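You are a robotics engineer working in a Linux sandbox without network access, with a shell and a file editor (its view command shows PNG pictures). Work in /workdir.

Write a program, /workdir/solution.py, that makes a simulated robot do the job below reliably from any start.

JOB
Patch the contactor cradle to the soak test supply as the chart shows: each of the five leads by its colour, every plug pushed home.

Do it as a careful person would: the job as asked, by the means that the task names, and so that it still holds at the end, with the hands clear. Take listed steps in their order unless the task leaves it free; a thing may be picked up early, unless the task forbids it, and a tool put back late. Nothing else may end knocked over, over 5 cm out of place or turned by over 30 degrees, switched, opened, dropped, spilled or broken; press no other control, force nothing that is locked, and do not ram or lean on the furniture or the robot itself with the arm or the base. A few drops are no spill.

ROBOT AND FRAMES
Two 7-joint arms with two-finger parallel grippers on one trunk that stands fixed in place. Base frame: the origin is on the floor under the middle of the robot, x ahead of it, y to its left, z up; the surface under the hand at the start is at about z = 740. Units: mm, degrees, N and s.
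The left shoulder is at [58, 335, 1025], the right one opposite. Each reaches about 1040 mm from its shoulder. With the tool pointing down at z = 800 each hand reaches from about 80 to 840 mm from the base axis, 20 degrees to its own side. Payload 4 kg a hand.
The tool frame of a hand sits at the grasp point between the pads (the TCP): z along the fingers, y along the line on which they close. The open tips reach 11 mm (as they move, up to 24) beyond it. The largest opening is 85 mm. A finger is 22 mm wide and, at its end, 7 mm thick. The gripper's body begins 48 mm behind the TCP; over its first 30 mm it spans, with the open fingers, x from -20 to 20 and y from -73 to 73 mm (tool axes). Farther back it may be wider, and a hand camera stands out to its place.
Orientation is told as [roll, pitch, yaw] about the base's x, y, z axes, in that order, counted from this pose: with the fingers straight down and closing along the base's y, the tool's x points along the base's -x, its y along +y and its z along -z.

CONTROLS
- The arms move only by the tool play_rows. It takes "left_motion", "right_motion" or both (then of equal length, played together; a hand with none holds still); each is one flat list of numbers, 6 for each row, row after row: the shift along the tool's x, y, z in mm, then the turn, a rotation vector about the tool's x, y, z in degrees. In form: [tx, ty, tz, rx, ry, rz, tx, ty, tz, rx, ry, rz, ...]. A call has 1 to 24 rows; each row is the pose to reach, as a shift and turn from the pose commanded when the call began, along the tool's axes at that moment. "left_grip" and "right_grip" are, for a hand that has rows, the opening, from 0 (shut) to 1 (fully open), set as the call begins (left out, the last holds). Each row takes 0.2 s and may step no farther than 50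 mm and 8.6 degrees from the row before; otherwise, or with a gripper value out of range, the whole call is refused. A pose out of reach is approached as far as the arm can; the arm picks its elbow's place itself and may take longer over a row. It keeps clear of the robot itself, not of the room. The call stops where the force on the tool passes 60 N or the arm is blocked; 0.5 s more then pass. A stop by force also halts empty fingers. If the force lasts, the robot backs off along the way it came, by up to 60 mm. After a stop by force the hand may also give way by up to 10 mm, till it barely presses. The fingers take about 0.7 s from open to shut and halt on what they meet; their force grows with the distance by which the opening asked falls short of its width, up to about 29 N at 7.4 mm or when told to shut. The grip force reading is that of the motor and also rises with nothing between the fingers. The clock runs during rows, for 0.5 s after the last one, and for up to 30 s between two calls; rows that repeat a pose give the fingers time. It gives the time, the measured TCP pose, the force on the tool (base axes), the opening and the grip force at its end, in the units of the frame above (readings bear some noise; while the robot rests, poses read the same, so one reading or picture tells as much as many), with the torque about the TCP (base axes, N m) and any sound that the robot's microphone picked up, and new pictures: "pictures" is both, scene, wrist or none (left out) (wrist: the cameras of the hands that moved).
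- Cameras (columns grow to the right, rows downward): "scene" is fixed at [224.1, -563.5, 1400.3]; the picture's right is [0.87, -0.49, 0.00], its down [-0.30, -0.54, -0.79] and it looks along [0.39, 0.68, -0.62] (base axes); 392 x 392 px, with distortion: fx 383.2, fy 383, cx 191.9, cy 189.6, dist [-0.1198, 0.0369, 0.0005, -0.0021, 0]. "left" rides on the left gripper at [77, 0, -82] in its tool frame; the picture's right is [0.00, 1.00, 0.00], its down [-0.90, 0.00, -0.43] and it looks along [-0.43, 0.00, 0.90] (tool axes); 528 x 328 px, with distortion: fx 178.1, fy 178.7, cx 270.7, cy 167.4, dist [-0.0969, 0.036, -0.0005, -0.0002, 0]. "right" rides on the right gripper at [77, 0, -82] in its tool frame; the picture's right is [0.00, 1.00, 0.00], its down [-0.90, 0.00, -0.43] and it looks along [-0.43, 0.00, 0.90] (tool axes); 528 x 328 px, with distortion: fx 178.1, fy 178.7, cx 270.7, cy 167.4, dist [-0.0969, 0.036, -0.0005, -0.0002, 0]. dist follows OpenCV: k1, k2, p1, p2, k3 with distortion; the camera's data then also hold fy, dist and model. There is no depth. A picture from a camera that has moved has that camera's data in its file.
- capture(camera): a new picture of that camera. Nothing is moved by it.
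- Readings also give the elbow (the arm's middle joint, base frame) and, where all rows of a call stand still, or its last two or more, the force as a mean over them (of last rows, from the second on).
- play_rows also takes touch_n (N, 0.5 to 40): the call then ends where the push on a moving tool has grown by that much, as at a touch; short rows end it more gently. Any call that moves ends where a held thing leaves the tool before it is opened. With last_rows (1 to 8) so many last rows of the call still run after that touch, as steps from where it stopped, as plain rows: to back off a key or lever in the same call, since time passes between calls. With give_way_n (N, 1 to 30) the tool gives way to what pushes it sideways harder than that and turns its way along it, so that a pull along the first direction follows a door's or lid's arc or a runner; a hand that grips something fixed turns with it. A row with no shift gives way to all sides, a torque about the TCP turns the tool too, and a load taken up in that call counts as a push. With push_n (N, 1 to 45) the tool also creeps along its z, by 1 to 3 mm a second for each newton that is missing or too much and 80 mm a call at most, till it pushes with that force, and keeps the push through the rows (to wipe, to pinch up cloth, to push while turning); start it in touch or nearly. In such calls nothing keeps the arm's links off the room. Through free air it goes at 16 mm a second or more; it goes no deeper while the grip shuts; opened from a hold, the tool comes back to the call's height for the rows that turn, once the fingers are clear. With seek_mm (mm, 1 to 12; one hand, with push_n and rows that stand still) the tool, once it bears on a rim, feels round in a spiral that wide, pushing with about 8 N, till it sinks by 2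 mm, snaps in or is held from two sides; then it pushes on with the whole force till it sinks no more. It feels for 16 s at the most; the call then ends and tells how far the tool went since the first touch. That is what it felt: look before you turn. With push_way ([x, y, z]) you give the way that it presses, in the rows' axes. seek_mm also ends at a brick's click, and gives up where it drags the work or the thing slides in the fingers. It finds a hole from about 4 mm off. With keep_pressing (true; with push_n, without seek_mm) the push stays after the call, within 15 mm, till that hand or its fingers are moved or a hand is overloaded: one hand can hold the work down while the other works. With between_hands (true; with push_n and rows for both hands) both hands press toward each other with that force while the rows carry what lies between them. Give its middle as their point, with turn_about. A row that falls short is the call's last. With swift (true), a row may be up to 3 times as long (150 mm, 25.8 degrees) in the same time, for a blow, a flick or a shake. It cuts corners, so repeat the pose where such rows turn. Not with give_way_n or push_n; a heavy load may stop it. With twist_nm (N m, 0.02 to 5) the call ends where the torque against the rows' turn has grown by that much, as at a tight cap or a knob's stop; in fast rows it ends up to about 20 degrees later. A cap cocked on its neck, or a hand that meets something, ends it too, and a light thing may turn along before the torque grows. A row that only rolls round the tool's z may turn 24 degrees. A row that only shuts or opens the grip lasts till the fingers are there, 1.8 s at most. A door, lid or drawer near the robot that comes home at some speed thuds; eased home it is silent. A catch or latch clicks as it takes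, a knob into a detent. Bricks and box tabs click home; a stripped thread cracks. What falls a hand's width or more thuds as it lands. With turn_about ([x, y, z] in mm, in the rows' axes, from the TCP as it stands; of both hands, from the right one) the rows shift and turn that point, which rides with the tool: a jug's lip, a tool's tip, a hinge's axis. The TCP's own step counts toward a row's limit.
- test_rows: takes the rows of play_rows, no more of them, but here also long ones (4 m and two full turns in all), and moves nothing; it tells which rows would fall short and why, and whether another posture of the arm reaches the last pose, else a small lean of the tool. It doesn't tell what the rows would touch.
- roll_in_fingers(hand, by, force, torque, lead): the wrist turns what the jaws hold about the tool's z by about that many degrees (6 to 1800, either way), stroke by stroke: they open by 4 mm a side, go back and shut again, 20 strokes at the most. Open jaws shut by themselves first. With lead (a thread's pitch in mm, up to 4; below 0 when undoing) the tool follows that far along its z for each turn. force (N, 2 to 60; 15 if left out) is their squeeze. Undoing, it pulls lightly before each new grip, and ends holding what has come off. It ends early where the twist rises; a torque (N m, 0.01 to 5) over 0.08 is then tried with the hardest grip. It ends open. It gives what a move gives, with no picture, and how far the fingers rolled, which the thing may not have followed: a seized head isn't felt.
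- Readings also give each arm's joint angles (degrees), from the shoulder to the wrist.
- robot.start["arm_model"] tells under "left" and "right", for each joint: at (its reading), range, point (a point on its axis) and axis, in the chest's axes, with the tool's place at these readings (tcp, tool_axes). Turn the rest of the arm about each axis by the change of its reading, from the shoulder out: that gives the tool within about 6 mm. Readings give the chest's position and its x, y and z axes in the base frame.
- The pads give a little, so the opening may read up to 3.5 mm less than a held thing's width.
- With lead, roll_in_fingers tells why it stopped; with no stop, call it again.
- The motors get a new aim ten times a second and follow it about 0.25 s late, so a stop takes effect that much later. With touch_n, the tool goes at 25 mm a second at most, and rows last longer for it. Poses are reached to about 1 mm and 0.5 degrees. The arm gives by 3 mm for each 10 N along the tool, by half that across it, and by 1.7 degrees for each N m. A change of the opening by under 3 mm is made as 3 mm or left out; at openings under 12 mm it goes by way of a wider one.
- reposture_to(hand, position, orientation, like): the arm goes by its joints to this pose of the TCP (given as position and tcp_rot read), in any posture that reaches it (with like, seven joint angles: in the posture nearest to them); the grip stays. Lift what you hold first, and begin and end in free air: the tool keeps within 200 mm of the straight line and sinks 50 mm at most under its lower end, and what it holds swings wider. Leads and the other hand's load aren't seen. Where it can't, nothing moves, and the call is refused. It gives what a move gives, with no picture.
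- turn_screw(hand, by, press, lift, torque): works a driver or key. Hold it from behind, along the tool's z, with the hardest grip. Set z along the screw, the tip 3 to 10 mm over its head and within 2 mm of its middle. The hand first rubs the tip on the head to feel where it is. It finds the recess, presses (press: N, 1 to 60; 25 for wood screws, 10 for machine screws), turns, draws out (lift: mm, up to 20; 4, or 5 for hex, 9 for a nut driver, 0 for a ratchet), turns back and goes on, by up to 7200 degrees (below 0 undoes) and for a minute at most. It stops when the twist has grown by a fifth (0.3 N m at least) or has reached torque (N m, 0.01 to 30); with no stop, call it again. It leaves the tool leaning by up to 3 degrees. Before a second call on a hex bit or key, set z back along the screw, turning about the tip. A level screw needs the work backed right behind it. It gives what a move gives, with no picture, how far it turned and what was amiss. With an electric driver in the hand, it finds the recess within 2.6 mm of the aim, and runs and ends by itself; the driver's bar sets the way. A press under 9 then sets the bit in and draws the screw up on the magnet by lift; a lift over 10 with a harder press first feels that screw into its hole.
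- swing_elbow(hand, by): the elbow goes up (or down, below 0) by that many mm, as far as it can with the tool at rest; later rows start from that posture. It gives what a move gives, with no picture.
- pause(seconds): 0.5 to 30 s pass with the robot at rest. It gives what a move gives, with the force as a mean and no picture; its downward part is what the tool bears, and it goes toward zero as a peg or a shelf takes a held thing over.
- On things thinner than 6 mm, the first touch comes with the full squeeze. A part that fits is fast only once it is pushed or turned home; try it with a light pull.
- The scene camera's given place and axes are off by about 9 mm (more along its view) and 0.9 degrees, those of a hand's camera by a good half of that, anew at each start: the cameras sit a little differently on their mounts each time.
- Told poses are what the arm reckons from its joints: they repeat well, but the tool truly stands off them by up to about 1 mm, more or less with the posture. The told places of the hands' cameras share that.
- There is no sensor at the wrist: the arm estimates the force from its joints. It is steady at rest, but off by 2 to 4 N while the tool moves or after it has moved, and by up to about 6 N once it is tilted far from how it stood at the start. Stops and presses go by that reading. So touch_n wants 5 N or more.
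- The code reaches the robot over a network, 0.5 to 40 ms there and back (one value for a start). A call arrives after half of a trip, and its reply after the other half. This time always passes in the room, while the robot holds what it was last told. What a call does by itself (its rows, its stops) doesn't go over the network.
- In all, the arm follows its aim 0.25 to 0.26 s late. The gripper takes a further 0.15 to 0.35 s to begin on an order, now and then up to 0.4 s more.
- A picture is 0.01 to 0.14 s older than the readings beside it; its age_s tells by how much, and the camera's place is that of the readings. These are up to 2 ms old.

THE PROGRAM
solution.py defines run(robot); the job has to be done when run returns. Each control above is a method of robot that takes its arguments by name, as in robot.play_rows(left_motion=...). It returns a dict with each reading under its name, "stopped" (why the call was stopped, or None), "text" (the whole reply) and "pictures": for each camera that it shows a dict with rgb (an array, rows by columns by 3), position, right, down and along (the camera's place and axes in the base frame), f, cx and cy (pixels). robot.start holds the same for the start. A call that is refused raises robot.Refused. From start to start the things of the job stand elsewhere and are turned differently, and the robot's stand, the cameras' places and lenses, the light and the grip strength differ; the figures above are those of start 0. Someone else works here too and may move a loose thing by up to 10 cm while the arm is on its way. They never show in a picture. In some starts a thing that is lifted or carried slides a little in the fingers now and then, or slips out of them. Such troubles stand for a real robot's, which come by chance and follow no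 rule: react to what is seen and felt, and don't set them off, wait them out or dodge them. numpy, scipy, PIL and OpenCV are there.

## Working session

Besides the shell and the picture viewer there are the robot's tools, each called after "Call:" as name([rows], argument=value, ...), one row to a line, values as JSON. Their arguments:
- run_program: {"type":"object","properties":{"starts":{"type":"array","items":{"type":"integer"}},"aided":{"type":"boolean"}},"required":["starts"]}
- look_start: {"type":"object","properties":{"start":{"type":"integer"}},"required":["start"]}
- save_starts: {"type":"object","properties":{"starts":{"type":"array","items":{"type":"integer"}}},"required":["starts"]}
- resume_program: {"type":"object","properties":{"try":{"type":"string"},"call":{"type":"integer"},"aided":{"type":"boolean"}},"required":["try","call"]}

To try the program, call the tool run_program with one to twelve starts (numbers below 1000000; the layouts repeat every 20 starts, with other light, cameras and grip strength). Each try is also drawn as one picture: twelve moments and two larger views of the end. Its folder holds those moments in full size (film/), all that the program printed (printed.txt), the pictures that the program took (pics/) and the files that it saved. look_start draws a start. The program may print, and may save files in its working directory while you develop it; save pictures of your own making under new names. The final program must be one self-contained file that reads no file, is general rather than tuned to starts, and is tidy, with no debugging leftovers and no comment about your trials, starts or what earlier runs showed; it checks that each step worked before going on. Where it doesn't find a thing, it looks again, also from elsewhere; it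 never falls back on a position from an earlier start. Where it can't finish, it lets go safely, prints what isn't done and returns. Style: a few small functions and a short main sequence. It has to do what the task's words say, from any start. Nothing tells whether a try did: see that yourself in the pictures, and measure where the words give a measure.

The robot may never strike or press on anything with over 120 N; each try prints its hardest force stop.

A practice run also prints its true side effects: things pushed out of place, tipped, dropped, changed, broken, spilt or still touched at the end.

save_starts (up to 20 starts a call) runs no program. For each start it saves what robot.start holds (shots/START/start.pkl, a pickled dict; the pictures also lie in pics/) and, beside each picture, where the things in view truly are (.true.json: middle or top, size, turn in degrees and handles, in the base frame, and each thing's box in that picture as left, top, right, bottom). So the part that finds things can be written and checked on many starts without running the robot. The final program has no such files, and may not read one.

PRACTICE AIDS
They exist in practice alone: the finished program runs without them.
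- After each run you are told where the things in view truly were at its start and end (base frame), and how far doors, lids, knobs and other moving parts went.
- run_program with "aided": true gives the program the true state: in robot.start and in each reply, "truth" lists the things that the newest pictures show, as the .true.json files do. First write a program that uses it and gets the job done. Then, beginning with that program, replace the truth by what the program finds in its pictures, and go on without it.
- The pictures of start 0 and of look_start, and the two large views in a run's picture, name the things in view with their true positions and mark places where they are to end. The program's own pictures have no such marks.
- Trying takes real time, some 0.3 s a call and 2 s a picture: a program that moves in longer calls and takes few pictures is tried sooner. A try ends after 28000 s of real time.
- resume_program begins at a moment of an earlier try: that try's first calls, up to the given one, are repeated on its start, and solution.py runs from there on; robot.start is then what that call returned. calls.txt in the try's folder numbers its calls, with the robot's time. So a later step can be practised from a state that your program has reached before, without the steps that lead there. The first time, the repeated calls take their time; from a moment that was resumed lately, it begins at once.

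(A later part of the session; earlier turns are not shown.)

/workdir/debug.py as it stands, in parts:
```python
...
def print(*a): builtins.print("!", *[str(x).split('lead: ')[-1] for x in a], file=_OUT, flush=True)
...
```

View /workdir/v/a.png

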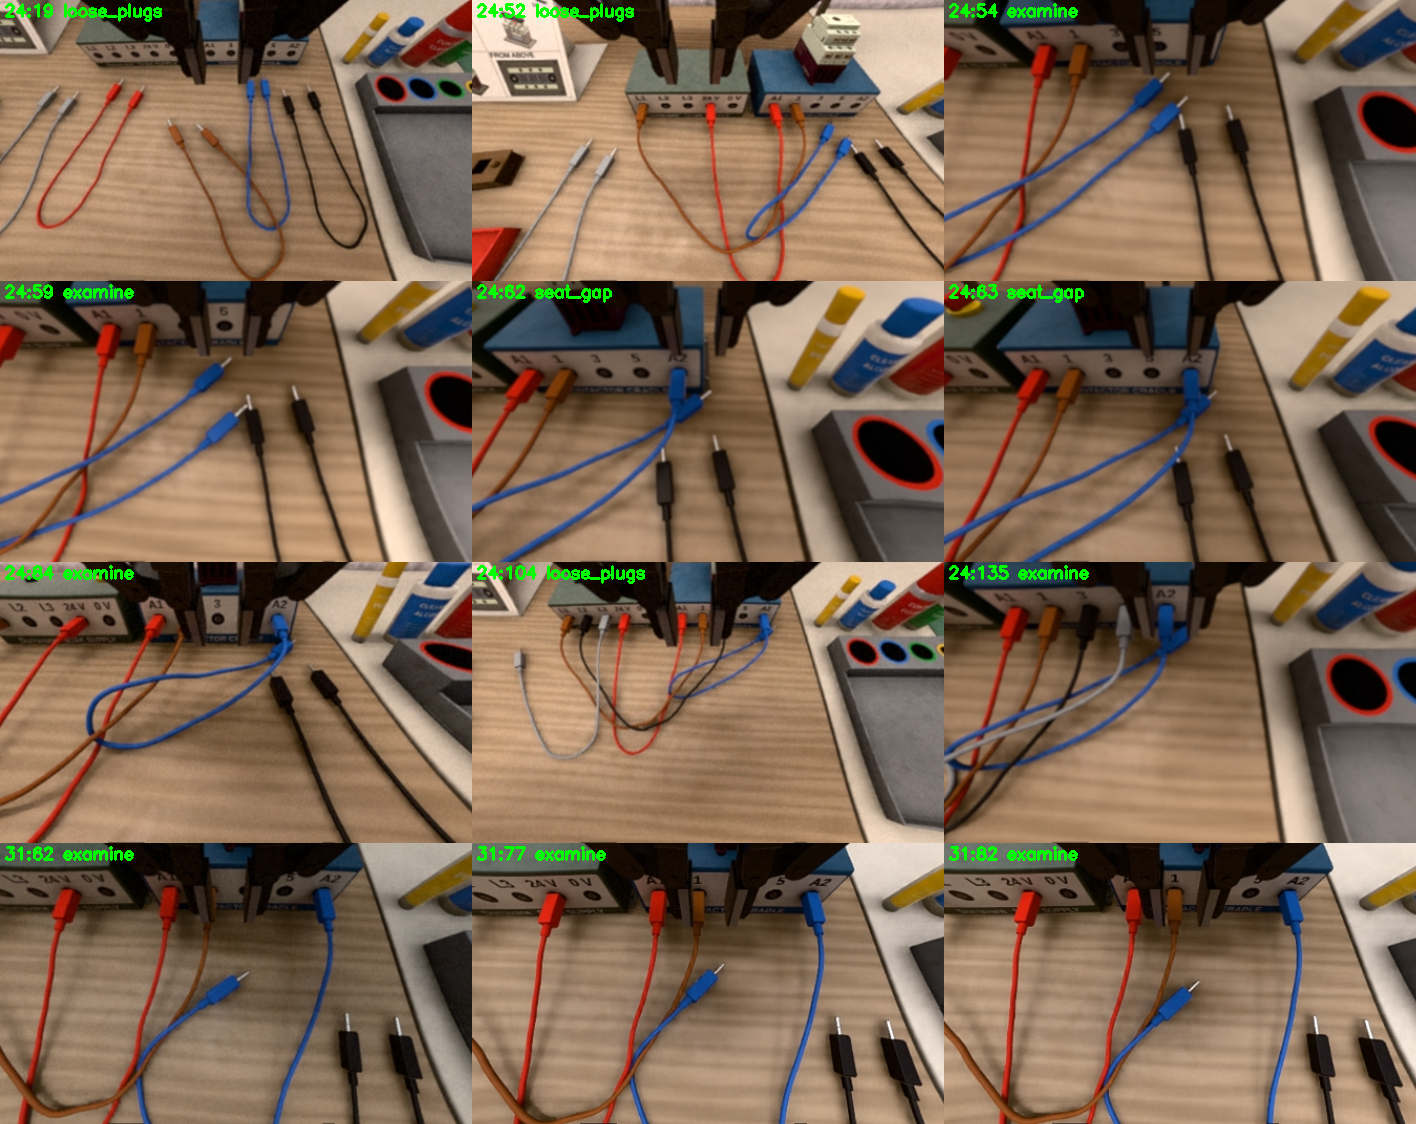

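```bash
cd /workdir && python show.py '014_start23' '014_start36' '014_start26' '014_start28' '014_start30' '014_start35' '014_start37' '014_start38' | cut -c1-230; cat runs/014_*/log.txt | awk '/^C /&&$3!="None"{print $2,$3}' | python -c "
import sys,collections,numpy as np
D=collections.defaultdict(list)
for l in sys.stdin: a,b=l.split(); D[a].append(float(b))
print({k:np.percentile(v,[0,50,95]).round(1).tolist() for k,v in D.items()})"
```

```text
== 014_start23 END 635.3 cpu 35
  E black l p69 c273 [-175 -172 2 0 1] [6 1 -2 0] m1011 | G 6/6[0 3] | S 276 go_down touch [-1 0 1] | ! INWAY
  E black l p74 c288 [-175 -172 0 0 0] [5 2 0 0] m1000 | G 9/9[0 3] | T tug i15 [-24 -17]
  E grey l p95 c379 [-52 233 0 -36 0] [-1 -1 0 0] | G 0/0[0 0] | I [-1 0 0 0] | P 16.3s[-0.1 -0.0] | ! NOTTHERE
== 014_start36 END 776.7 cpu 50
  E black l p69 c269 [-82 -177 0 -27 0] [0 -1 0 0] | G 7/35 slide[0 38] | ! NOTCLOSED plug alone
  E black l p74 c287 [-86 -221 0 -56 0] [-2 5 0 0] m535 | G 5/5[0 3] | S 290 go_down touch [-1 1 1] | ! INWAY | ! NOTTHERE
  E black l p92 c330 [-88 -220 0 -55 0] [-1 5 0 0] m512 | G 4/4[0 3] | T tug i12 [27 -13]
  E grey l p113 c422 [-60 177 0 37 0] [-2 -1 0 0] | G 27/31 slide[0 26] | S 428 tug touch [-2 -2 1] | T tug i9 [5 18]
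  E grey l p118 c441 [-54 193 0 36 0] [-1 -1 0 0] | G 66/66[-6 3] | S 447 tug touch [-1 -4 0] | T tug i9 [4 5]
  E grey l p125 c464 [-45 195 0 26 0] [-1 0 0 0] | G 91/91[-6 3] | S 470 tug touch [-2 -1 -1] | T tug i11 [1 12]
  E grey l p130 c483 [-44 206 0 31 0] [0 -1 -1 0] | G 60/60[3 3] | S 486 go_down touch [-3 1 4] | ! INWAY
  E grey l p135 c498 [-45 206 0 31 0] [0 -1 0 0] | G 64/64[3 3] | S 504 tug touch [0 -5 -1] | T tug i15 [15 20]
  E grey l p140 c518 [-34 225 0 36 0] [-1 0 0 0] | G 1/1[-3 0] | I [-1 -1 0 0] | P 15.7s[0.8 -0.7] | ! NOTTHERE
== 014_start26 END 692.3 cpu 38
  E black r p69 c271 [-66 -182 0 -18 0] [0 0 0 0] | G 7/35 slide[0 38] | S 276 go_down touch [-1 1 0] | ! INWAY
  E black r p74 c288 [-69 -197 0 -21 0] [0 0 0 0] | G 8/43 slide[-30 26] | T tug i23 [-70 -57]
  E black r p81 c311 [-143 -241 0 -39 0] [0 0 0 0] m430 | G 6/9 slide[0 14] | S 316 go_down touch [-1 1 0] | ! INWAY
  E black r p90 c336 [-142 -242 0 -40 0] [0 0 0 0] m533 | G 4/4[3 3] | S 339 go_down touch [0 0 1] | T tug i13 [-8 29]
== 014_start28 END 585.6 cpu 29
  E grey l p85 c344 [-61 224 0 -35 0] [-2 0 0 0] | G 0/0[0 0] | I [-1 1 0 0] | P 17.0s[0.2 -0.4] | ! NOTTHERE
== 014_start30 END 573.2 cpu 30
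  E blue l p61 c235 [-40 -90 0 3 0] [0 -1 0 0] | G 69/69[-6 0] | T tug i14 [-26 -16]
  E black l p74 c288 [-58 -170 0 -7 0] [0 -1 0 0] | G 12/32 slide[0 26] | S 292 go_down touch [1 0 0] | I [0 0 0 0] | P 15.8s[0.2 0.3]
== 014_start35 END 589.9 cpu 29
  E black r p77 c308 [-93 -120 0 -49 0] [0 1 0 0] | G 0/0[0 0] | H 314 plug_in heard: thud | S 314 plug_in the held thing left the  [2 0 -2] | ! the plug slipped out
== 014_start37 END 611.0 cpu 30
  E red l p45 c165 [-121 151 0 48 0] [-1 0 0 0] m340 | G 18/32 slide[0 -38] | T tug i33 [-56 -71]
== 014_start38 END 560.3 cpu 28
{'1': [-1.2, 0.1, 2.4], 'L1': [-1.7, -1.2, -0.2], 'A1': [-1.7, -1.0, -0.4], '24V': [-1.8, -1.2, -0.2], 'A2': [-1.7, -0.5, 4.1], '0V': [-1.6, -1.0, -0.2], 'L2': [-2.5, -1.8, -0.9], '3': [-1.8, -1.3, -0.6], 'L3': [-1.6, -1.1, 0.5], '5': [-1.4, -0.6, 0.5]}
```

```bash
cd /workdir && cat main.py
```

```text
"""Patch the contactor cradle to the soak test supply with the five leads.

A tool pose is [x, y, z, roll, pitch, yaw]. A plug is [x, y, z, yaw, pitch]: the middle of its body and the way its
pin points. A socket or a box is [x, y, z, yaw]: the middle of its face and the yaw of a plug in it.
"""
from copy import copy
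from functools import cached_property
from itertools import product

import cv2
import numpy as np
from scipy.optimize import least_squares
from scipy.spatial.transform import Rotation

# The chart: lead colour -> (supply socket, cradle socket); and the sockets as labelled from left to right.
CHART = {"brown": ("L1", "1"), "red": ("24 V", "A1"), "blue": ("0 V", "A2"), "black": ("L2", "3"), "grey": ("L3", "5")}
LABELS = {"supply": ("L1", "L2", "L3", "24 V", "0 V"), "cradle": ("A1", "1", "3", "5", "A2")}
COLOURS = tuple(CHART)

BENCH_Z = 740.0
SOCKET_PITCH, SOCKET_HEIGHT, SOCKET_DISC = 36.0, 38.0, 15.5
PLUG_HALF, PLUG_FRONT, PLUG_TIP = 6.5, 15.0, 33.0
PLUG_BLOCKS = (-PLUG_FRONT, PLUG_FRONT, PLUG_HALF), (-25, -PLUG_FRONT, 3.2), (-36, -25, 1.7)  # body, sleeve, cord
ENTERED, HOME = 5.5, 3.0  # a pin this deep is in its hole; a plug that shows no wider gap is home
TOLERANCE, BLOCKED = 14.0, 1000.0  # of hindrance in the fingers' way
FREE_MIDDLE, FREE_HALF = np.array([-140, 25]), np.array([175, 285])  # the clear bench, from the boxes' middle
SIDE_TABLE = -225.0  # this far right of the boxes' middle the wood gives way to a grey top
LEAD_SPAN, SNAG = 340.0, 12.0  # a lead stretched farther drags its other plug; a harder pull means it has caught
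TILT, OPENING, SAFE_Z = 12.0, 22.0, 840.0
SURVEY_POSES = ((110, 90, 75, -30, 12), (100, 60, 45, 0, 25), (90, 0, 90, 0, 0), (100, -60, 45, 0, 25),
                (110, -90, 75, 30, 12), (80, 0, 62, 0, 12))  # back, aside, height, yaw, tilt
UP = np.array([0.0, 0.0, 1.0])

# Points on the outline of the gripper and its camera, in the tool frame.
GRIPPER = np.array([(i * x, j * y, z) for i, j in product((-1, 0, 1), repeat=2) for x, y, z in (
    (11, 18, 24), (12, 23, -6), (16, 27, -14), (20, 42, -21), (20, 55, -46), (25, 68, -66), (40, 68, -100))]
    + list(product((60, 105), (-25, 25), (-60, -100))))


class Trouble(Exception):
    """A step did not work."""


def require(condition, complaint):
    if not condition:
        raise Trouble(complaint)


def turn(axes, *angles):
    return Rotation.from_euler(axes, angles[0] if len(angles) == 1 else angles, degrees=True).as_matrix()


def heading(yaw):
    return turn("z", yaw)[:, 0]


def bearing(vector):
    return np.degrees(np.arctan2(vector[1], vector[0]))


def tool_pose(position, yaw, tilt=TILT):
    return np.r_[position, 0.0, -tilt, yaw]


def shifted(pose, shift):
    return np.r_[pose[:3] + shift, pose[3:]]


def tool_axes(pose):
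    return turn("xyz", *pose[3:]) * [-1, 1, -1]


def plug_axes(plug):
    return turn("yz", -plug[4], plug[3])


def apart(one, other):
    return np.linalg.norm(one[:2] - other[:2])


def ramp(values, low, high):
    return np.clip((values - low) / (high - low), 0, 1)


def grid(*ranges):
    return np.stack(np.meshgrid(*ranges, indexing="ij"), -1)


# ---------------------------------------------------------------- cameras and hands

class View:
    """A picture with its camera model, corrected by the camera's seat on the hand."""

    def __init__(self, picture, mount=np.zeros(6), bench=None, pose=None):
        self.picture, self.rgb, self.bench, self.pose = picture, picture["rgb"].astype(np.float32), bench, pose
        axes = np.stack([picture["right"], picture["down"], picture["along"]], 1)
        self.origin = picture["position"] + axes @ mount[:3]
        self.axes = axes @ Rotation.from_rotvec(mount[3:], degrees=True).as_matrix()
        self.matrix = np.array([[picture["f"], 0, picture["cx"]], [0, picture["fy"], picture["cy"]], [0, 0, 1]])
        self.dist = np.asarray(picture["dist"], float)

    def project(self, points):
        local = (np.asarray(points) - self.origin) @ self.axes
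        depth = np.maximum(local[..., 2], 1.0)
        x, y = local[..., 0] / depth, local[..., 1] / depth
        k1, k2, p1, p2, k3 = self.dist
        r = np.minimum(x * x + y * y, 9.0)
        gain = 1 + r * (k1 + r * (k2 + r * k3))
        u = x * gain + 2 * p1 * x * y + p2 * (r + 2 * x * x)
        v = y * gain + p1 * (r + 2 * y * y) + 2 * p2 * x * y
        return np.stack([u, v], -1) * np.diag(self.matrix)[:2] + self.matrix[:2, 2]

    def on_plane(self, pixels, point, normal):
        pixels = np.asarray(pixels, float).reshape(-1, 1, 2)
        flat = cv2.undistortPointsIter(pixels, self.matrix, self.dist, None, None, (3, 30, 1e-6))[:, 0]
        rays = np.c_[flat, np.ones(len(flat))] @ self.axes.T
        return self.origin + rays * ((point - self.origin) @ normal / (rays @ normal))[:, None]

    def sample(self, layers, points):
        """The layers' values where these points show; NaN outside the picture."""
        pixels = self.project(points).astype(np.float32).reshape(len(points), -1, 2)
        values = [cv2.remap(layer, pixels, None, cv2.INTER_LINEAR, borderValue=np.nan) for layer in cv2.split(layers)]
        return np.stack(values, -1).reshape(*np.shape(points)[:-1], -1)

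    @cached_property
    def shades(self):
        """How much each pixel short of the fingertips looks like each lead, judged against the bench nearby."""
        rows = int(self.project(self.pose[:3] + tool_axes(self.pose) @ [11, 0, 24])[1]) - 1
        tone = np.log((self.rgb[:rows] + 6) / (self.bench + 6))
        red, green, blue = cv2.split(tone)
        wood = (abs(red - green - 0.03) < 0.1) & (abs(green - blue - 0.1) < 0.2) & (red > -1.1)
        wood = cv2.erode(wood.astype(np.float32), None)[..., None]
        local = cv2.GaussianBlur(tone * wood, None, 10) / (cv2.GaussianBlur(wood, None, 10)[..., None] + 0.002)
        red, green, blue = cv2.split(tone - local)
        light = np.maximum(red, blue)
        yellowish = ramp(green - blue - 0.8 * (red - green), -0.05, 0.05)
        fringe = np.maximum(cv2.dilate(ramp(blue - red, 0.55, 0.75), None, iterations=2),
                            cv2.dilate(ramp(light, -0.9, -1.0), None))
        shades = {"red": ramp(red - green, 0.2, 0.7) * (1 - yellowish),
                  "brown": ramp(red - blue + 0.6 * np.minimum(red, 0), 0.15, 0.6) * yellowish * ramp(green, 0, -0.12),
                  "blue": ramp(blue - red, 0.5, 1.1), "grey": ramp(blue - red, 0.1, 0.3) * (1 - fringe)}
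        shades = {colour: shade * ramp(light, -1.3, -0.9) for colour, shade in shades.items()}
        shades["black"] = np.clip(ramp(light, -0.45, -1.0) - sum(shades.values()), 0, 1)
        return cv2.merge([shades[colour] for colour in COLOURS])

    def outline(self, plug, start, end, half):
        """The corners in the picture of a square block along a plug's axis."""
        corners = self.project(plug[:3] + list(product((start, end), (-half, half), (-half, half))) @ plug_axes(plug).T)
        return corners[cv2.convexHull(corners.astype(np.float32), returnPoints=False)[:, 0]]

    def without(self, colour, plugs):
        """The same view with these plugs and their pins rubbed out of its shades."""
        view, mask = copy(self), np.zeros(self.shades.shape[:2], np.uint8)
        for plug in plugs:
            cv2.fillConvexPoly(mask, self.outline(plug, -20, PLUG_TIP, PLUG_HALF + 2).round().astype(np.int32), 1)
        view.shades = self.shades * (1 - mask[..., None] * np.isin(COLOURS, (colour, "grey"))).astype(np.float32)
        return view


class Hand:
    """One arm, with what its camera has learnt: its seat, the bench's colour and the boxes' places."""

    def __init__(self, robot, name):
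        self.robot, self.name, self.side = robot, name, 1 if name == "left" else -1
        self.reply, self.mount, self.bench, self.boxes = robot.start, np.zeros(6), None, {}
        self.aim, self.rest = self.pose, tool_pose([380, 480 * self.side, 1030], 60 * self.side, 0)

    def read(self, what):
        return np.array(self.reply[f"{self.name}_{what}"])

    def unwound(self, pose):
        """The same pose, with its yaw counted the way round that this wrist can turn."""
        return np.r_[pose[:5], self.side * ((self.side * pose[5] + 110) % 360 - 110)]

    @property
    def pose(self):
        return self.unwound(np.r_[self.read("position"), self.read("tcp_rot")])

    @property
    def middle(self):
        return np.mean(list(self.boxes.values()), axis=0)

    def place(self, points):
        """Points told along the boxes' axes, from the middle of their faces."""
        return (points[..., :3] - self.middle[:3]) @ turn("z", self.middle[3])

    def outside(self, point, margin=0.0):
        """How far a point lies outside the clear part of the bench."""
        return np.maximum(abs(self.place(point)[:2] - FREE_MIDDLE) - FREE_HALF + margin, 0).sum()

    def socket(self, label):
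        name = next(name for name, labels in LABELS.items() if label in labels)
        return np.r_[box_sockets(self.boxes[name])[LABELS[name].index(label)], self.boxes[name][3]]

    def play(self, poses, opening=None, **options):
        """Play these poses as rows, counted from the pose last commanded."""
        axes = tool_axes(self.aim)
        options[f"{self.name}_motion"] = np.ravel([
            np.r_[(pose - self.aim)[:3] @ axes, Rotation.from_matrix(axes.T @ tool_axes(pose)).as_rotvec(degrees=True)]
            for pose in poses]).tolist()
        if opening is not None:
            options[f"{self.name}_grip"] = opening / 85.0
        self.reply = self.robot.play_rows(**options)
        self.aim = self.pose if self.reply["stopped"] else poses[-1]

    def move(self, goal, step=40.0, **options):
        """Go in a straight line; returns whether the tool got there."""
        goal = self.unwound(goal)
        count = np.ceil(max(np.linalg.norm((goal - self.aim)[:3]) / step, np.abs(goal - self.aim)[3:].sum() / 8, 1))
        path = np.r_[np.linspace(self.aim, goal, int(count) + 1)[1:], [goal]]
        for part in np.array_split(path, len(path) // 22 + 1):
            self.play(part, **options)
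            if self.reply["stopped"] or np.abs(self.pose - self.aim).max() > 6:
                self.aim = self.pose
                return False
            self.aim = self.aim + 0.25 * (self.pose - self.aim)  # keeps the reckoning from drifting
        return True

    def shift(self, by, **options):
        return self.move(shifted(self.aim, by), **options)

    def grip(self, opening):
        self.play([self.aim], opening)
        return self.read("width")

    def rise(self, height=SAFE_Z):
        if self.aim[2] < height - 5:
            self.shift(UP * (height - self.aim[2]))

    def park(self):
        self.rise(900)
        self.move(self.rest, step=48)

    def unfold(self):
        """Take the posture with the elbow out, in which the wrist can turn freely over the bench."""
        self.move(np.r_[self.rest[0], self.pose[1], self.rest[2] + 30, self.pose[3:]])
        self.reply = self.robot.reposture_to(hand=self.name, position=self.rest[:3].tolist(),
                                             orientation=self.rest[3:].tolist(), like=[-55, 12, -40, 100, 8, 72, 137])
        self.aim = self.pose

    def look(self, pose=None, **options):
        if pose is not None:
            self.rise(min(SAFE_Z, pose[2]))
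            self.move(np.r_[pose[0], self.side * max(self.side * pose[1], -260), pose[2:]], **options)
        return View(self.robot.capture(camera=self.name)["pictures"][self.name], self.mount, self.bench, self.pose)

    def facing(self, offset, yaw=0.0, tilt=TILT, origin=None):
        """A pose given along the boxes' axes, from the middle of their faces or from a socket."""
        origin = self.middle if origin is None else origin
        return tool_pose(origin[:3] + turn("z", origin[3]) @ offset, origin[3] + yaw, tilt)


# ---------------------------------------------------------------- finding the sockets

def dark_discs(view):
    """Outlines of the dark ellipses on a light ground."""
    grey = view.rgb.mean(2)
    ground = cv2.morphologyEx(grey, cv2.MORPH_CLOSE, cv2.getStructuringElement(cv2.MORPH_ELLIPSE, (31, 31)))
    fine = cv2.resize(grey / (ground + 1), None, fx=4, fy=4, interpolation=cv2.INTER_CUBIC)
    found = []
    for level in (0.55, 0.45, 0.65):
        for outline in cv2.findContours((fine < level).astype(np.uint8), cv2.RETR_LIST, cv2.CHAIN_APPROX_NONE)[0]:
            if 40 < len(outline) < 500 and cv2.contourArea(outline, True) < -150:
                centre, size, angle = cv2.fitEllipse(outline)
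                offsets = (outline[:, 0] - centre) @ turn("z", angle)[:2, :2]
                outline = (outline[:, 0] + 0.5) / 4 - 0.5
                if (np.linalg.norm(offsets / np.maximum(size, 1) * 2, axis=1).std() < 0.05
                        and all(np.linalg.norm(outline.mean(0) - other.mean(0)) > 3 for other in found)):
                    found.append(outline)
    return found


def disc_centre(view, outline, point, normal):
    """The middle of an outline laid on an upright face, if it has a socket's size there."""
    across = np.cross(UP, normal)
    offset = view.on_plane(outline, point, normal) - point
    (a, b), size, _ = cv2.fitEllipse(np.c_[offset @ across, offset[:, 2]].astype(np.float32))
    return point + a * across + b * UP if np.abs(np.array(size) - SOCKET_DISC).max() < 3 else None


def box_sockets(box):
    return box[:3] + np.outer(np.arange(2, -3, -1) * SOCKET_PITCH, heading(box[3] + 90))


def in_boxes(boxes, points, margin=0.0):
    """Whether the points lie in a box, in the controls on the supply or in the contactor on the cradle."""
    inside = False
    for name, box in boxes.items():
        depth, across, height = np.moveaxis((points - box[:3]) @ turn("z", box[3]), -1, 0)
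        for front, half, top in ((0, 97, 33), (15, 30, 125) if name == "cradle" else (25, 90, 60)):
            inside = inside | (depth > front - margin) & (abs(across) < half + margin) & (height < top + margin)
    return inside


def find_boxes(view):
    """Rows of five sockets, told apart by the colour of the box's top."""
    outlines = dark_discs(view)
    level = UP * (BENCH_Z + SOCKET_HEIGHT)
    points = np.array([view.on_plane(outline.mean(0), level, UP)[0] for outline in outlines])
    boxes = {}
    for left, right in product(points, repeat=2):
        span = left - right
        if span[1] < 100 or abs(np.linalg.norm(span) - 4 * SOCKET_PITCH) > 14:
            continue
        box = np.r_[(left + right) / 2, bearing(span) - 90]
        gaps = np.linalg.norm(np.linspace(left, right, 5)[:, None] - points, axis=2)
        if gaps.min(1).max() < 4 and all(disc_centre(view, outlines[i], points[i], heading(box[3])) is not None
                                         for i in gaps.argmin(1)):
            top = np.linspace(left, right, 40) + 32 * UP + 15 * heading(box[3])
            _, green, blue = np.nanmedian(view.sample(view.rgb, top), axis=0)
< truncated lines 312-525 >
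...ool_axes(pose) @ [0, 0, 24]
    along, aside, height = ((points[:, :3] - tip) @ turn("z", pose[5])).T
    flare, lean = np.outer((0.22, np.sin(np.radians(pose[4]))), np.maximum(height, 0))
    under = (along < 13) & (along > lean - 13) & (abs(aside) < half_width + flare)
    return np.sum(under * (0.05 + ramp(height, -4, 2)))


def grasp_pose(plug, along=0.0, higher=0.0):
    return tool_pose(plug[:3] + plug_axes(plug) @ [along - 7, 0, 21 + higher], plug[3], TILT + plug[4])


def ways_in(hand, plug, others):
    """Ways to grip a plug, as (hindrance, where to come down, pose): from above, or sliding cords out of the way."""
    for along, higher in product((0, 3, -3, -6), (0, 3)):
        pose = grasp_pose(plug, along, higher)
        yield hindrance(hand, pose, others) + 0.3 * abs(along) + 0.5 * higher, pose, pose
    pose = grasp_pose(plug, 0, 2)
    for back, aside in product((0, 15, 30, 45), (0, 14, -14, 26, -26, 38, -38)):
        entry = shifted(pose, plug_axes(plug) @ [-back, aside, 11 if aside else 0])
        stays = others[(others[:, 2] < entry[2] - 22) | (hand.place(others)[:, 0] > -50)]
        path = np.linspace(entry, np.r_[pose[:2], entry[2:]], 3)
        cost = max(hindrance(hand, step, stays) + 0.1 * hindrance(hand, step, others) for step in [*path, pose])
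        yield hindrance(hand, entry, others) + cost + 2 + np.hypot(back, aside) / 20, entry, pose


def seated_points(plugs):
    """Lead points on plugs in their sockets, and beside them as far as the knuckles need room."""
    top = grid(np.arange(-27, 15, 2), np.arange(-12, 13, 2), [0]).reshape(-1, 3)
    return [np.r_[plug[:3] + plug_axes(plug) @ point, -1] for plug in plugs for point in top]


def without_lead(points, colour, line):
    """The points that do not belong to the lead running along this line."""
    near = np.linalg.norm(points[:, None, :2] - line[:, :2], axis=2).min(1) < 11
    return points[~(near & (points[:, 3] == COLOURS.index(colour)))]


def trace_cord(points, colour, plug):
    """Follow a lead from its plug's tip backwards, in steps of 5 mm; rows of x, y, z and yaw."""
    own = points[points[:, 3] == COLOURS.index(colour), :3]
    line = [np.r_[plug[:3] + along * plug_axes(plug)[:, 0], plug[3]] for along in range(30, -31, -5)]
    while len(line) < 38:
        yaws = line[-1][3] + np.arange(-24, 25, 4)
        ahead = line[-1][:3] - np.array([np.outer((5, 10, 15, 20), heading(yaw)) for yaw in yaws])
        support = np.exp(-np.sum((ahead[:, :, None, :2] - own[:, :2]) ** 2, axis=-1) / 8).sum(2)
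        best = np.minimum(support, 5).dot((2, 1.5, 1, 1)).argmax()
        if support[best].sum() < 2.5:
            break
        near = np.linalg.norm(own[:, :2] - ahead[best, 0, :2], axis=1) < 5
        line.append(np.r_[ahead[best, 0, :2], np.median(own[near, 2]) if near.any() else line[-1][2], yaws[best]])
    return np.array(line)


def go_down(hand, entry, pose, opening=OPENING):
    """Come down at the entry, slide over to the pose and down to it, feeling the way."""
    require(hand.move(shifted(entry, UP * (SAFE_Z - entry[2])), opening=opening), "the place is out of reach")
    hand.move(shifted(entry, UP * 35), step=25)
    for step in [pose] if entry is pose else [entry, np.r_[pose[:2], entry[2:]], pose]:
        hand.move(step, step=5, touch_n=8)
        require(np.abs(hand.pose - hand.unwound(step)).max() < 4.5, "something is in the fingers' way")


def holds(hand, line, others, tried):
    """Ways to take a lead by its pin, body or cord, also askew, as (hindrance, index on the line, pose, opening)."""
    for (index, point), skew in product(enumerate(line), (0, 25, -25)):
        yaw = hand.side * ((hand.side * (point[3] + skew) + 50) % 180 - 50)
        pose = tool_pose([*point[:2], BENCH_Z + 25.5], yaw, 0)
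        opening = (OPENING if 0 < index < 12 else 15) + abs(skew) / 3
        cost = hindrance(hand, pose, others, opening / 2 + 8) + 0.2 * abs(index - 13) + abs(skew) / 12
        yield cost + 8 * sum(apart(pose, other) < 14 for other in tried), index, pose, opening


def drags(hand, line, others, index, pose):
    """Ways to draw a held lead, as (hindrance on the way and afterwards, goal); a plug far behind the hold trails."""
    body = line[6]
    for distance, bend in product((35, 50, 70, 90), range(-180, 180, 30) if index < 16 else range(-60, 61, 20)):
        yaw = line[index, 3] + bend
        track = np.array([np.r_[line[index, :3] - heading(yaw) * d, yaw] for d in range(0, distance + 1, 5)])
        end = np.r_[body[:3] - distance * heading(yaw), body[3]]
        if index >= 16:
            end = np.r_[line[:index], track][6 + distance // 5]
        path = [np.r_[point[:2], pose[2] + 6, pose[3:]] for point in track[::2]]
        cost = hindrance(hand, grasp_pose(np.r_[end[:2], BENCH_Z + PLUG_HALF, end[3], 0]), others, 26)
        cost += 0.5 * max(hindrance(hand, step, others, 12) for step in path) + hand.outside(path[-1], 25)
        yield cost + distance / 25 + abs(bend) / 60, path[-1]


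def plan_tug(hand, line, others, tried):
    """The hold, the opening for it and the goal that together meet the least hindrance."""
    plans = [(cost + more, pose, opening, goal)
             for cost, index, pose, opening in sorted(holds(hand, line, others, tried), key=lambda hold: hold[0])[:12]
             for more, goal in drags(hand, line, others, index, pose) if cost < BLOCKED]
    require(plans, "the lead is too near the boxes")
    return min(plans, key=lambda plan: plan[0])[1:]


def tug(hand, line, others, tried):
    """Take a lead where the fingers can get at it and draw its plug out to a clearer place."""
    pose, opening, goal = plan_tug(hand, line, others, tried)
    tried.append(pose)
    go_down(hand, pose, pose, opening)
    require(hand.grip(0) > 0.8, "the fingers closed on nothing")
    hand.shift(UP * 6)
    hand.move(goal, step=5, touch_n=9)
    hand.shift(UP * -4)
    hand.grip(opening)


def holding(hand):
    return abs(hand.read("width") - 2 * PLUG_HALF) < 1.5


def grasp(hand, plug, entry, pose):
    """Grip a plug; returns the place of its pin's tip in the tool frame."""
    go_down(hand, entry, pose)
    hand.grip(0)
    require(holding(hand), "the fingers did not close on the plug alone")
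    along, _, height = (plug[:3] - hand.pose[:3]) @ plug_axes(plug)
    return plug_axes(plug) @ [along + PLUG_TIP, 0, height] @ tool_axes(hand.pose)


def push(hand, socket, tip, first):
    """Push the held plug on till it is home or stuck; returns how deep its pin is."""
    way, idle, snapped = heading(socket[3]), hand.read("force"), False
    for stride in [first] + [4] * 15:
        hand.play([shifted(hand.aim, ahead * way) for ahead in range(2, stride + 1, 2)])
        depth = (hand.pose[:3] + tool_axes(hand.pose) @ tip - socket[:3]) @ way
        force, limit = (idle - hand.read("force")) @ way, 9 if depth < ENTERED else 12 if snapped else 48
        snapped = snapped or "snap" in hand.reply["text"]
        if hand.reply["stopped"] or depth > 23 or force > limit:
            break
    hand.play(np.linspace(hand.aim, np.r_[hand.pose[:3], hand.aim[3:]], 6)[1:])
    require(snapped or force > 5 or hand.reply["stopped"], "the pin met nothing")
    return depth


def insert(hand, label, tip):
    """Bring the held plug to its socket and push it in, feeling for the hole if the pin meets the rim."""
    socket = hand.socket(label)
    axes = tool_axes(hand.facing([0, 0, 0], origin=socket))

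    def before(gap, aside=0.0, above=0.0):
        return shifted(hand.facing([-gap, aside, above], origin=socket), -axes @ tip)

    for pose in before(50, 0, 35), before(12, 0, 14):
        require(hand.move(pose, step=15, touch_n=SNAG), "the lead has caught on something")
    for aside, above in ((0, 0), (0, 2.7), (0, -2.7), (2.3, 1.3), (-2.3, 1.3), (2.3, -1.3), (-2.3, -1.3),
                         (0, 5.4), (0, -5.4)):
        require(hand.move(before(10, aside, above), step=8), "the way to the socket is blocked")
        hand.move(before(6, aside, above))
        require(holding(hand), "the plug slipped out")
        if push(hand, socket, tip, 12) > ENTERED:
            return
        hand.move(before(8, aside, above), step=8)
    raise Trouble("the hole was not found")


def put_back(hand, pose):
    """Lay a held plug down where it was taken."""
    if holding(hand):
        hand.shift(-10 * heading(hand.aim[5]), step=10)
        hand.rise()
        pose = shifted(pose, -20 * heading(pose[5]))
        if hand.move(shifted(pose, UP * (SAFE_Z - pose[2])), step=15):
            hand.move(shifted(pose, UP * 45), step=15)
        hand.shift(UP * (pose[2] + 2 - hand.aim[2]), step=5, touch_n=6)


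def let_go(hand):
    hand.grip(OPENING)
    hand.shift(40 * UP - 8 * heading(hand.aim[5]), step=15)


def way_out(plug, entry, pose, others):
    """The shift that draws a gripped plug out from under any cord, unless the only cords lie behind it."""
    axes = turn("z", plug[3])
    along, aside, _ = ((others[:, :3] - plug[:3]) @ axes).T
    ahead, behind = (((abs(along - middle) < 28) & (abs(aside) < 9)).any() for middle in (10, -46))
    if entry is pose and behind and not ahead:
        return 3 * UP
    back, aside, _ = (entry - pose)[:3] @ axes
    return axes @ [back / 2 - 35, aside, 3]


def plug_in(hand, plug, entry, pose, others, label):
    tip = grasp(hand, plug, entry, pose)
    hand.shift(way_out(plug, entry, pose, others), step=10, touch_n=SNAG)
    hand.rise()
    try:
        insert(hand, label, tip)
    except Trouble:
        put_back(hand, pose)
        raise
    let_go(hand)


def press_home(hand, label, gap):
    plug = seated_plug(hand.socket(label), gap)
    pose = grasp_pose(plug, -3)
    push(hand, hand.socket(label), grasp(hand, plug, pose, pose), 4)
    let_go(hand)


# ---------------------------------------------------------------- the job

def strain(hand, place):
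    """How awkward it is for a hand to hold a plug at this place: mostly the stretch of its arm."""
    pose = hand.unwound(tool_pose(place[:3] + 20 * UP, place[3]))
    wrist = pose[:3] - 310 * tool_axes(pose)[:, 2]
    return np.linalg.norm(wrist - [58, 335 * hand.side, 1025]) + 8 * max(-hand.side * pose[5] - 35, 0)


class Job:
    def __init__(self, robot):
        self.hands = [Hand(robot, "left"), Hand(robot, "right")]
        self.hand = self.hands[1]
        self.gaps = {label: None for labels in CHART.values() for label in labels}
        self.doubts, self.tugs, self.tolerance = [], [], TOLERANCE

    def prepare(self):
        for hand in self.hands:
            hand.unfold()
        survey(self.hand, search_boxes(self.hand))
        survey(self.use(self.hands[0]), self.hands[1].boxes)

    def use(self, hand):
        if hand is not self.hand:
            self.hand.park()
            self.hand = hand
        return hand

    def best_hand(self, *places):
        """The hand that reaches these places best, with a leaning to the one at work."""
        return self.use(min(self.hands, key=lambda hand: max(520, *(strain(hand, place) for place in places))
                            - 20 * (hand is self.hand)))

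    def inspect(self, colour, label):
        if strain(self.hand, self.hand.socket(label)) > 660:
            self.best_hand(self.hand.socket(label))
        self.gaps[label] = seat_gap(self.hand, colour, label)

    def missing(self, colour):
        return [label for label in CHART[colour] if self.gaps[label] is None or self.gaps[label] > HOME]

    def seated(self, labels):
        return [seated_plug(self.hand.socket(label)) for label in labels if self.gaps[label] is not None]

    def next_plug(self, colour):
        """A plug and its socket, such that the plug neither passes over its mate nor drags it along."""
        sockets = {label: self.hand.socket(label) for label in self.missing(colour)}
        plugs = loose_plugs(self.hand, colour, len(sockets), self.seated(CHART[colour]), self.doubts)
        require(plugs, "no loose plug was found")

        def cost(pair):
            plug, socket = pair[0], sockets[pair[1]]
            total = abs(socket[1] - plug[1]) / 10
            for mate, other in product(plugs, sockets.values()):
                if mate is not plug and other is not socket:
                    side = np.sign(plug[1] - mate[1])
                    total += BLOCKED * (side * (socket[1] - mate[1]) < 15) + 100 * (side * (socket[1] - other[1]) < 0)
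                    total += max(apart(mate, socket) - LEAD_SPAN, 0)
            return total

        return min(product(plugs, sockets), key=cost)

    def advance(self, colour):
        """Seat one plug of a lead, or draw it clear if more than the tolerance is in the fingers' way."""
        for label in self.missing(colour):
            if self.gaps[label] is not None:
                gap, self.gaps[label] = self.gaps[label], None
                press_home(self.best_hand(self.hand.socket(label)), label, gap)
                return self.inspect(colour, label)
        place, label = self.next_plug(colour)
        hand = self.best_hand(place, self.hand.socket(label))
        self.doubts.append(place)
        plug, misfit, points = examine(hand, colour, place)
        line = trace_cord(points, colour, plug)
        others = np.vstack([without_lead(points, colour, line), *seated_points(self.seated(self.gaps))])
        cost, entry, pose = min(ways_in(hand, plug, others), key=lambda way: way[0])
        if cost + 16 * ramp(misfit, 350, 600) > self.tolerance:
            self.tolerance = max(self.tolerance, 6) + 8
            tug(hand, line, others, self.tugs)
        else:
            self.tolerance -= 9
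            plug_in(hand, plug, entry, pose, others, label)
            self.tolerance = TOLERANCE
            self.inspect(colour, label)
        self.doubts.pop()

    def patch(self, colour):
        self.doubts, self.tugs, self.tolerance = [], [], TOLERANCE
        for _ in range(10):
            if not self.missing(colour):
                return
            try:
                self.advance(colour)
            except Trouble as trouble:
                print(f"{colour} lead: {trouble}")
                self.hand.grip(OPENING)
            self.hand.rise()


def run(robot):
    job = Job(robot)
    try:
        job.prepare()
        for _ in range(3):
            for colour in CHART:
                job.patch(colour)
            for label, colour in sorted(((label, colour) for colour in CHART for label in CHART[colour]),
                                        key=lambda pair: -job.hand.side * job.hand.socket(pair[0])[1]):
                job.inspect(colour, label)
            if not any(job.missing(colour) for colour in CHART):
                break
    except (Trouble, robot.Refused) as trouble:
        print(f"Stopped: {trouble}")
    job.hand.park()
    for colour in CHART:
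        for label in job.missing(colour):
            print(f"Not done: the {colour} lead is not home in socket {label}.")
```

```bash
cd /workdir && cat debug.py && cat show.py && ls
```

```text
# ======================= development logging =======================
import builtins, pickle, sys, time, traceback
np.set_printoptions(precision=1, suppress=True, linewidth=220)
_OUT = open('log.txt', 'w'); _LOG = []; _STACK = []; _S = dict(clock=0, truth=None, calls=0)
def print(*a): builtins.print("!", *[str(x).split('lead: ')[-1] for x in a], file=_OUT, flush=True)
def _say(*a): builtins.print(*a, file=_OUT, flush=True)
def _tplugs():
    for t in _S['truth'] or []:
        if t['name'].endswith(' plug'): yield t
class _Proxy:
    def __init__(s, r): s.r = r; s.start = r.start; s.Refused = r.Refused
    def __getattr__(s, n):
        def call(**k):
            rep = getattr(s.r, n)(**k); _S['calls'] += 1
            _S['clock'] = rep.get('clock', _S['clock'])
            if n == 'capture': _S['truth'] = rep.get('truth'); _S['pic'] = rep['pictures'][k['camera']]
            return rep
        return call
_play = Hand.play
def _play2(h, poses, opening=None, **o):
    _play(h, poses, opening, **o); r = h.reply
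    heard = [l for l in r['text'].split('\n') if l.startswith('heard')]
    _say(f"  {_S['calls']} {h.name[0]} {r['clock']:.0f}s {_STACK[-1] if _STACK else ''}", poses[-1], 'e', (h.pose - poses[-1]), 'F', h.read('force'), 'w', h.read('width'), (r['stopped'] or '')[:60], *heard)
    if heard == ['heard: snap']: _S['snap'] = 1
    if heard and not (_STACK[-1] == 'push' and heard == ['heard: snap']): _say('H', _S['calls'], _STACK[-1], *heard)
    if r['stopped']: _say('S', _S['calls'], _STACK[-1], r['stopped'].split('): ')[-1][:24], _f(h.read('force'), 0))
Hand.play = _play2
_look = Hand.look
def _look2(h, *a, **k):
    v = _look(h, *a, **k)
    _LOG.append(dict(tag=_STACK[-1] if _STACK else '', hand=h.name, pic=v.picture, truth=_S['truth'], mount=h.mount, bench=h.bench, pose=h.pose, width=h.read('width'), boxes=h.boxes, call=_S['calls']))
    return v
Hand.look = _look2
def _near(p, colour=None):
    c = [t for t in _tplugs() if colour is None or t['name'].startswith(colour)]
    if not c: return ''
    t = min(c, key=lambda t: np.linalg.norm(t['centre'] - p[:3]))
    return _f(np.r_[(np.array(t['centre']) - 4 * heading(p[3]) - p[:3]) @ turn('z', p[3]), t['tilt'] - 90], 0)
def _wrap(name, show=None, owner=None):
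    f = getattr(owner, name) if owner else globals()[name]
    def g(*a, **k):
        _STACK.append(name)
        try: out = f(*a, **k)
        finally: _STACK.pop()
        if show: _say(show(out, *a, **k))
        return out
    if owner: setattr(owner, name, g)
    else: globals()[name] = g
def _held(h, tip):
    if not _S['truth']: return ''
    _STACK.append('held'); h.look(); _STACK.pop()
    P = h.pose; R = tool_axes(P)
    for t in _tplugs():
        if np.linalg.norm(t['centre'] - P[:3]) < 45:
            e = np.radians(t['tilt'] - 90); ax = heading(P[5]) * np.cos(e) + UP * np.sin(e)
            return _f(np.r_[(t['centre'] + 29 * ax - P[:3] - R @ tip) @ turn('z', P[5]), t['tilt'] - 90], 0)
    return 'held nothing'
def _f(v, n=1): return '[' + ' '.join(f'{x:.{n}f}' for x in v) + ']'
_wrap('survey', lambda o, h, b: f"V {h.name[0]} {_f(h.mount[:3])} {' '.join(_f(v[[0, 1, 3]]) for v in h.boxes.values())}")
for _n in ('search_boxes', 'loose_plugs', 'go_down', 'put_back', 'plug_in', 'let_go', 'grasp'): _wrap(_n)
_wrap('examine', lambda o, h, c, p: f"E {c} {h.name[0]} p{len(_LOG) - 3} c{_S['calls']} {_f(np.r_[h.place(o[0])[:2], o[0][2] - 746.5, o[0][3:]], 0)} {_near(o[0], c)}" + (f" m{o[1]:.0f}" if o[1] > 300 else ''))
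_ways = ways_in
def ways_in(h, p, others):
    w = list(_ways(h, p, others)); c, e, q = min(w, key=lambda x: x[0])
    _say(f"G {c:.0f}/{min(x[0] for x in w[:8]):.0f}" + (_f(((q[:3] - p[:3]) @ plug_axes(p))[[0, 2]] + [7, -21], 0) if e is q else ' slide' + _f(((e - q)[:3] @ plug_axes(p))[:2], 0)))
    return w
_wrap('tug', lambda o, h, l, p, t: f"T tug i{np.linalg.norm(l[:, :2] - t[-1][:2], axis=1).argmin()} {_f(h.pose[:2] - t[-1][:2], 0)}")
_wrap('press_home', lambda o, h, l, g: "T pressed")
_insert = insert
def insert(h, label, tip):
    _S['first'] = True; _STACK.append('insert')
    try: return _insert(h, label, tip)
    finally: _STACK.pop(); _S['first'] = False
_push = push
def push(h, s, tip, first):
    if _S.get('first') and _S['truth']: _say('I', _held(h, tip)); _S['first'] = False
    return _push(h, s, tip, first)
_wrap('push', lambda o, h, s, tip, f: f"P {o:.1f}{'s' if _S.pop('snap', 0) else ''}" + (_f((h.pose[:3] + tool_axes(h.pose) @ tip - s[:3])[1:]) if o > 5 else ''))
_wrap('seat_gap', lambda o, h, c, l: f"C {l.replace(' ', '')} {o if o is None else round(o, 1)} " + (_near(seated_plug(h.socket(l)), c) if o is not None else ''))
_wrap('park', None, Hand); _wrap('unfold', None, Hand); _wrap('patch', None, Job)
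_advance = Job.advance
def _advance2(j, c):
    if _S['clock'] > _CAP: raise _TimeUp()
    return _advance(j, c)
Job.advance = _advance2
class _TimeUp(Exception): pass
_CAP = 1000
_run = run
def run(robot):
    try: _run(_Proxy(robot))
    except _TimeUp: _say('! TIME UP')
    except Exception: _say('! CRASH', traceback.format_exc()); raise
    finally:
        _say('END', _S['clock'], 'cpu', round(time.process_time())); pickle.dump(_LOG, open('log.pkl', 'wb'))
# show.py RUN... : only the eventful attempts
import sys,re,glob
for pat in sys.argv[1:]:
  for run in sorted(glob.glob('runs/'+pat)):
    recs=[]; 
    for l in open(run+'/log.txt'):
        if not re.match('[A-Z!]',l): continue
        l=l.strip().replace('the fingers did not close on the','NOTCLOSED').replace('the plug is not where it was seen','NOTTHERE').replace('the force on the tool ch','touch').replace("something is in the fingers' way",'INWAY').replace('-0 ','0 ').replace('-0]','0]')
        if re.match('E |END|V ',l) or not recs: recs.append([])
        recs[-1].append(l)
    print('==',run[5:],recs[-1][0] if recs else '')
    for r in recs[:-1]:
        kinds=[x.split()[0] for x in r]
        if kinds==['V']: continue
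        # drop unremarkable seat checks
        def odd(x):
            p=x.split(); return p[0]!='C' or p[2]=='None' or abs(float(p[2]))>2.5 or (len(p)>3 and abs(float(p[3][1:]))>3)
        r=[x for x in r if odd(x)]; kinds=[x.split()[0] for x in r]
        if kinds in (['E','G','I','P'],['E','G','P']) and 's' in r[-1] : continue
        out=[]
        for x in r:
            if out and out[-1][0]==x: out[-1][1]+=1
            else: out.append([x,1])
        print(' ',' | '.join(x+(f' x{n}' if n>1 else '') for x,n in out)[:400])
aided.py
col.py
core.py
dat.py
debug.py
ecases.pkl
ex.py
exp1.py
lib.py
main.py
main_v1.py
main_v2.py
main_v3.py
main_v4.py
o0.txt
o1.txt
per.py
pics
runs
seat.py
sheet.py
shots
show.py
show.sh
solution.py
start0
t1.py
t10.py
t11.py
t12.py
t13.py
t14.py
t15.py
t16.py
t2.py
t3.py
t4.py
t5.py
t6.py
t7.py
t8.py
t9.py
up.py
v
```

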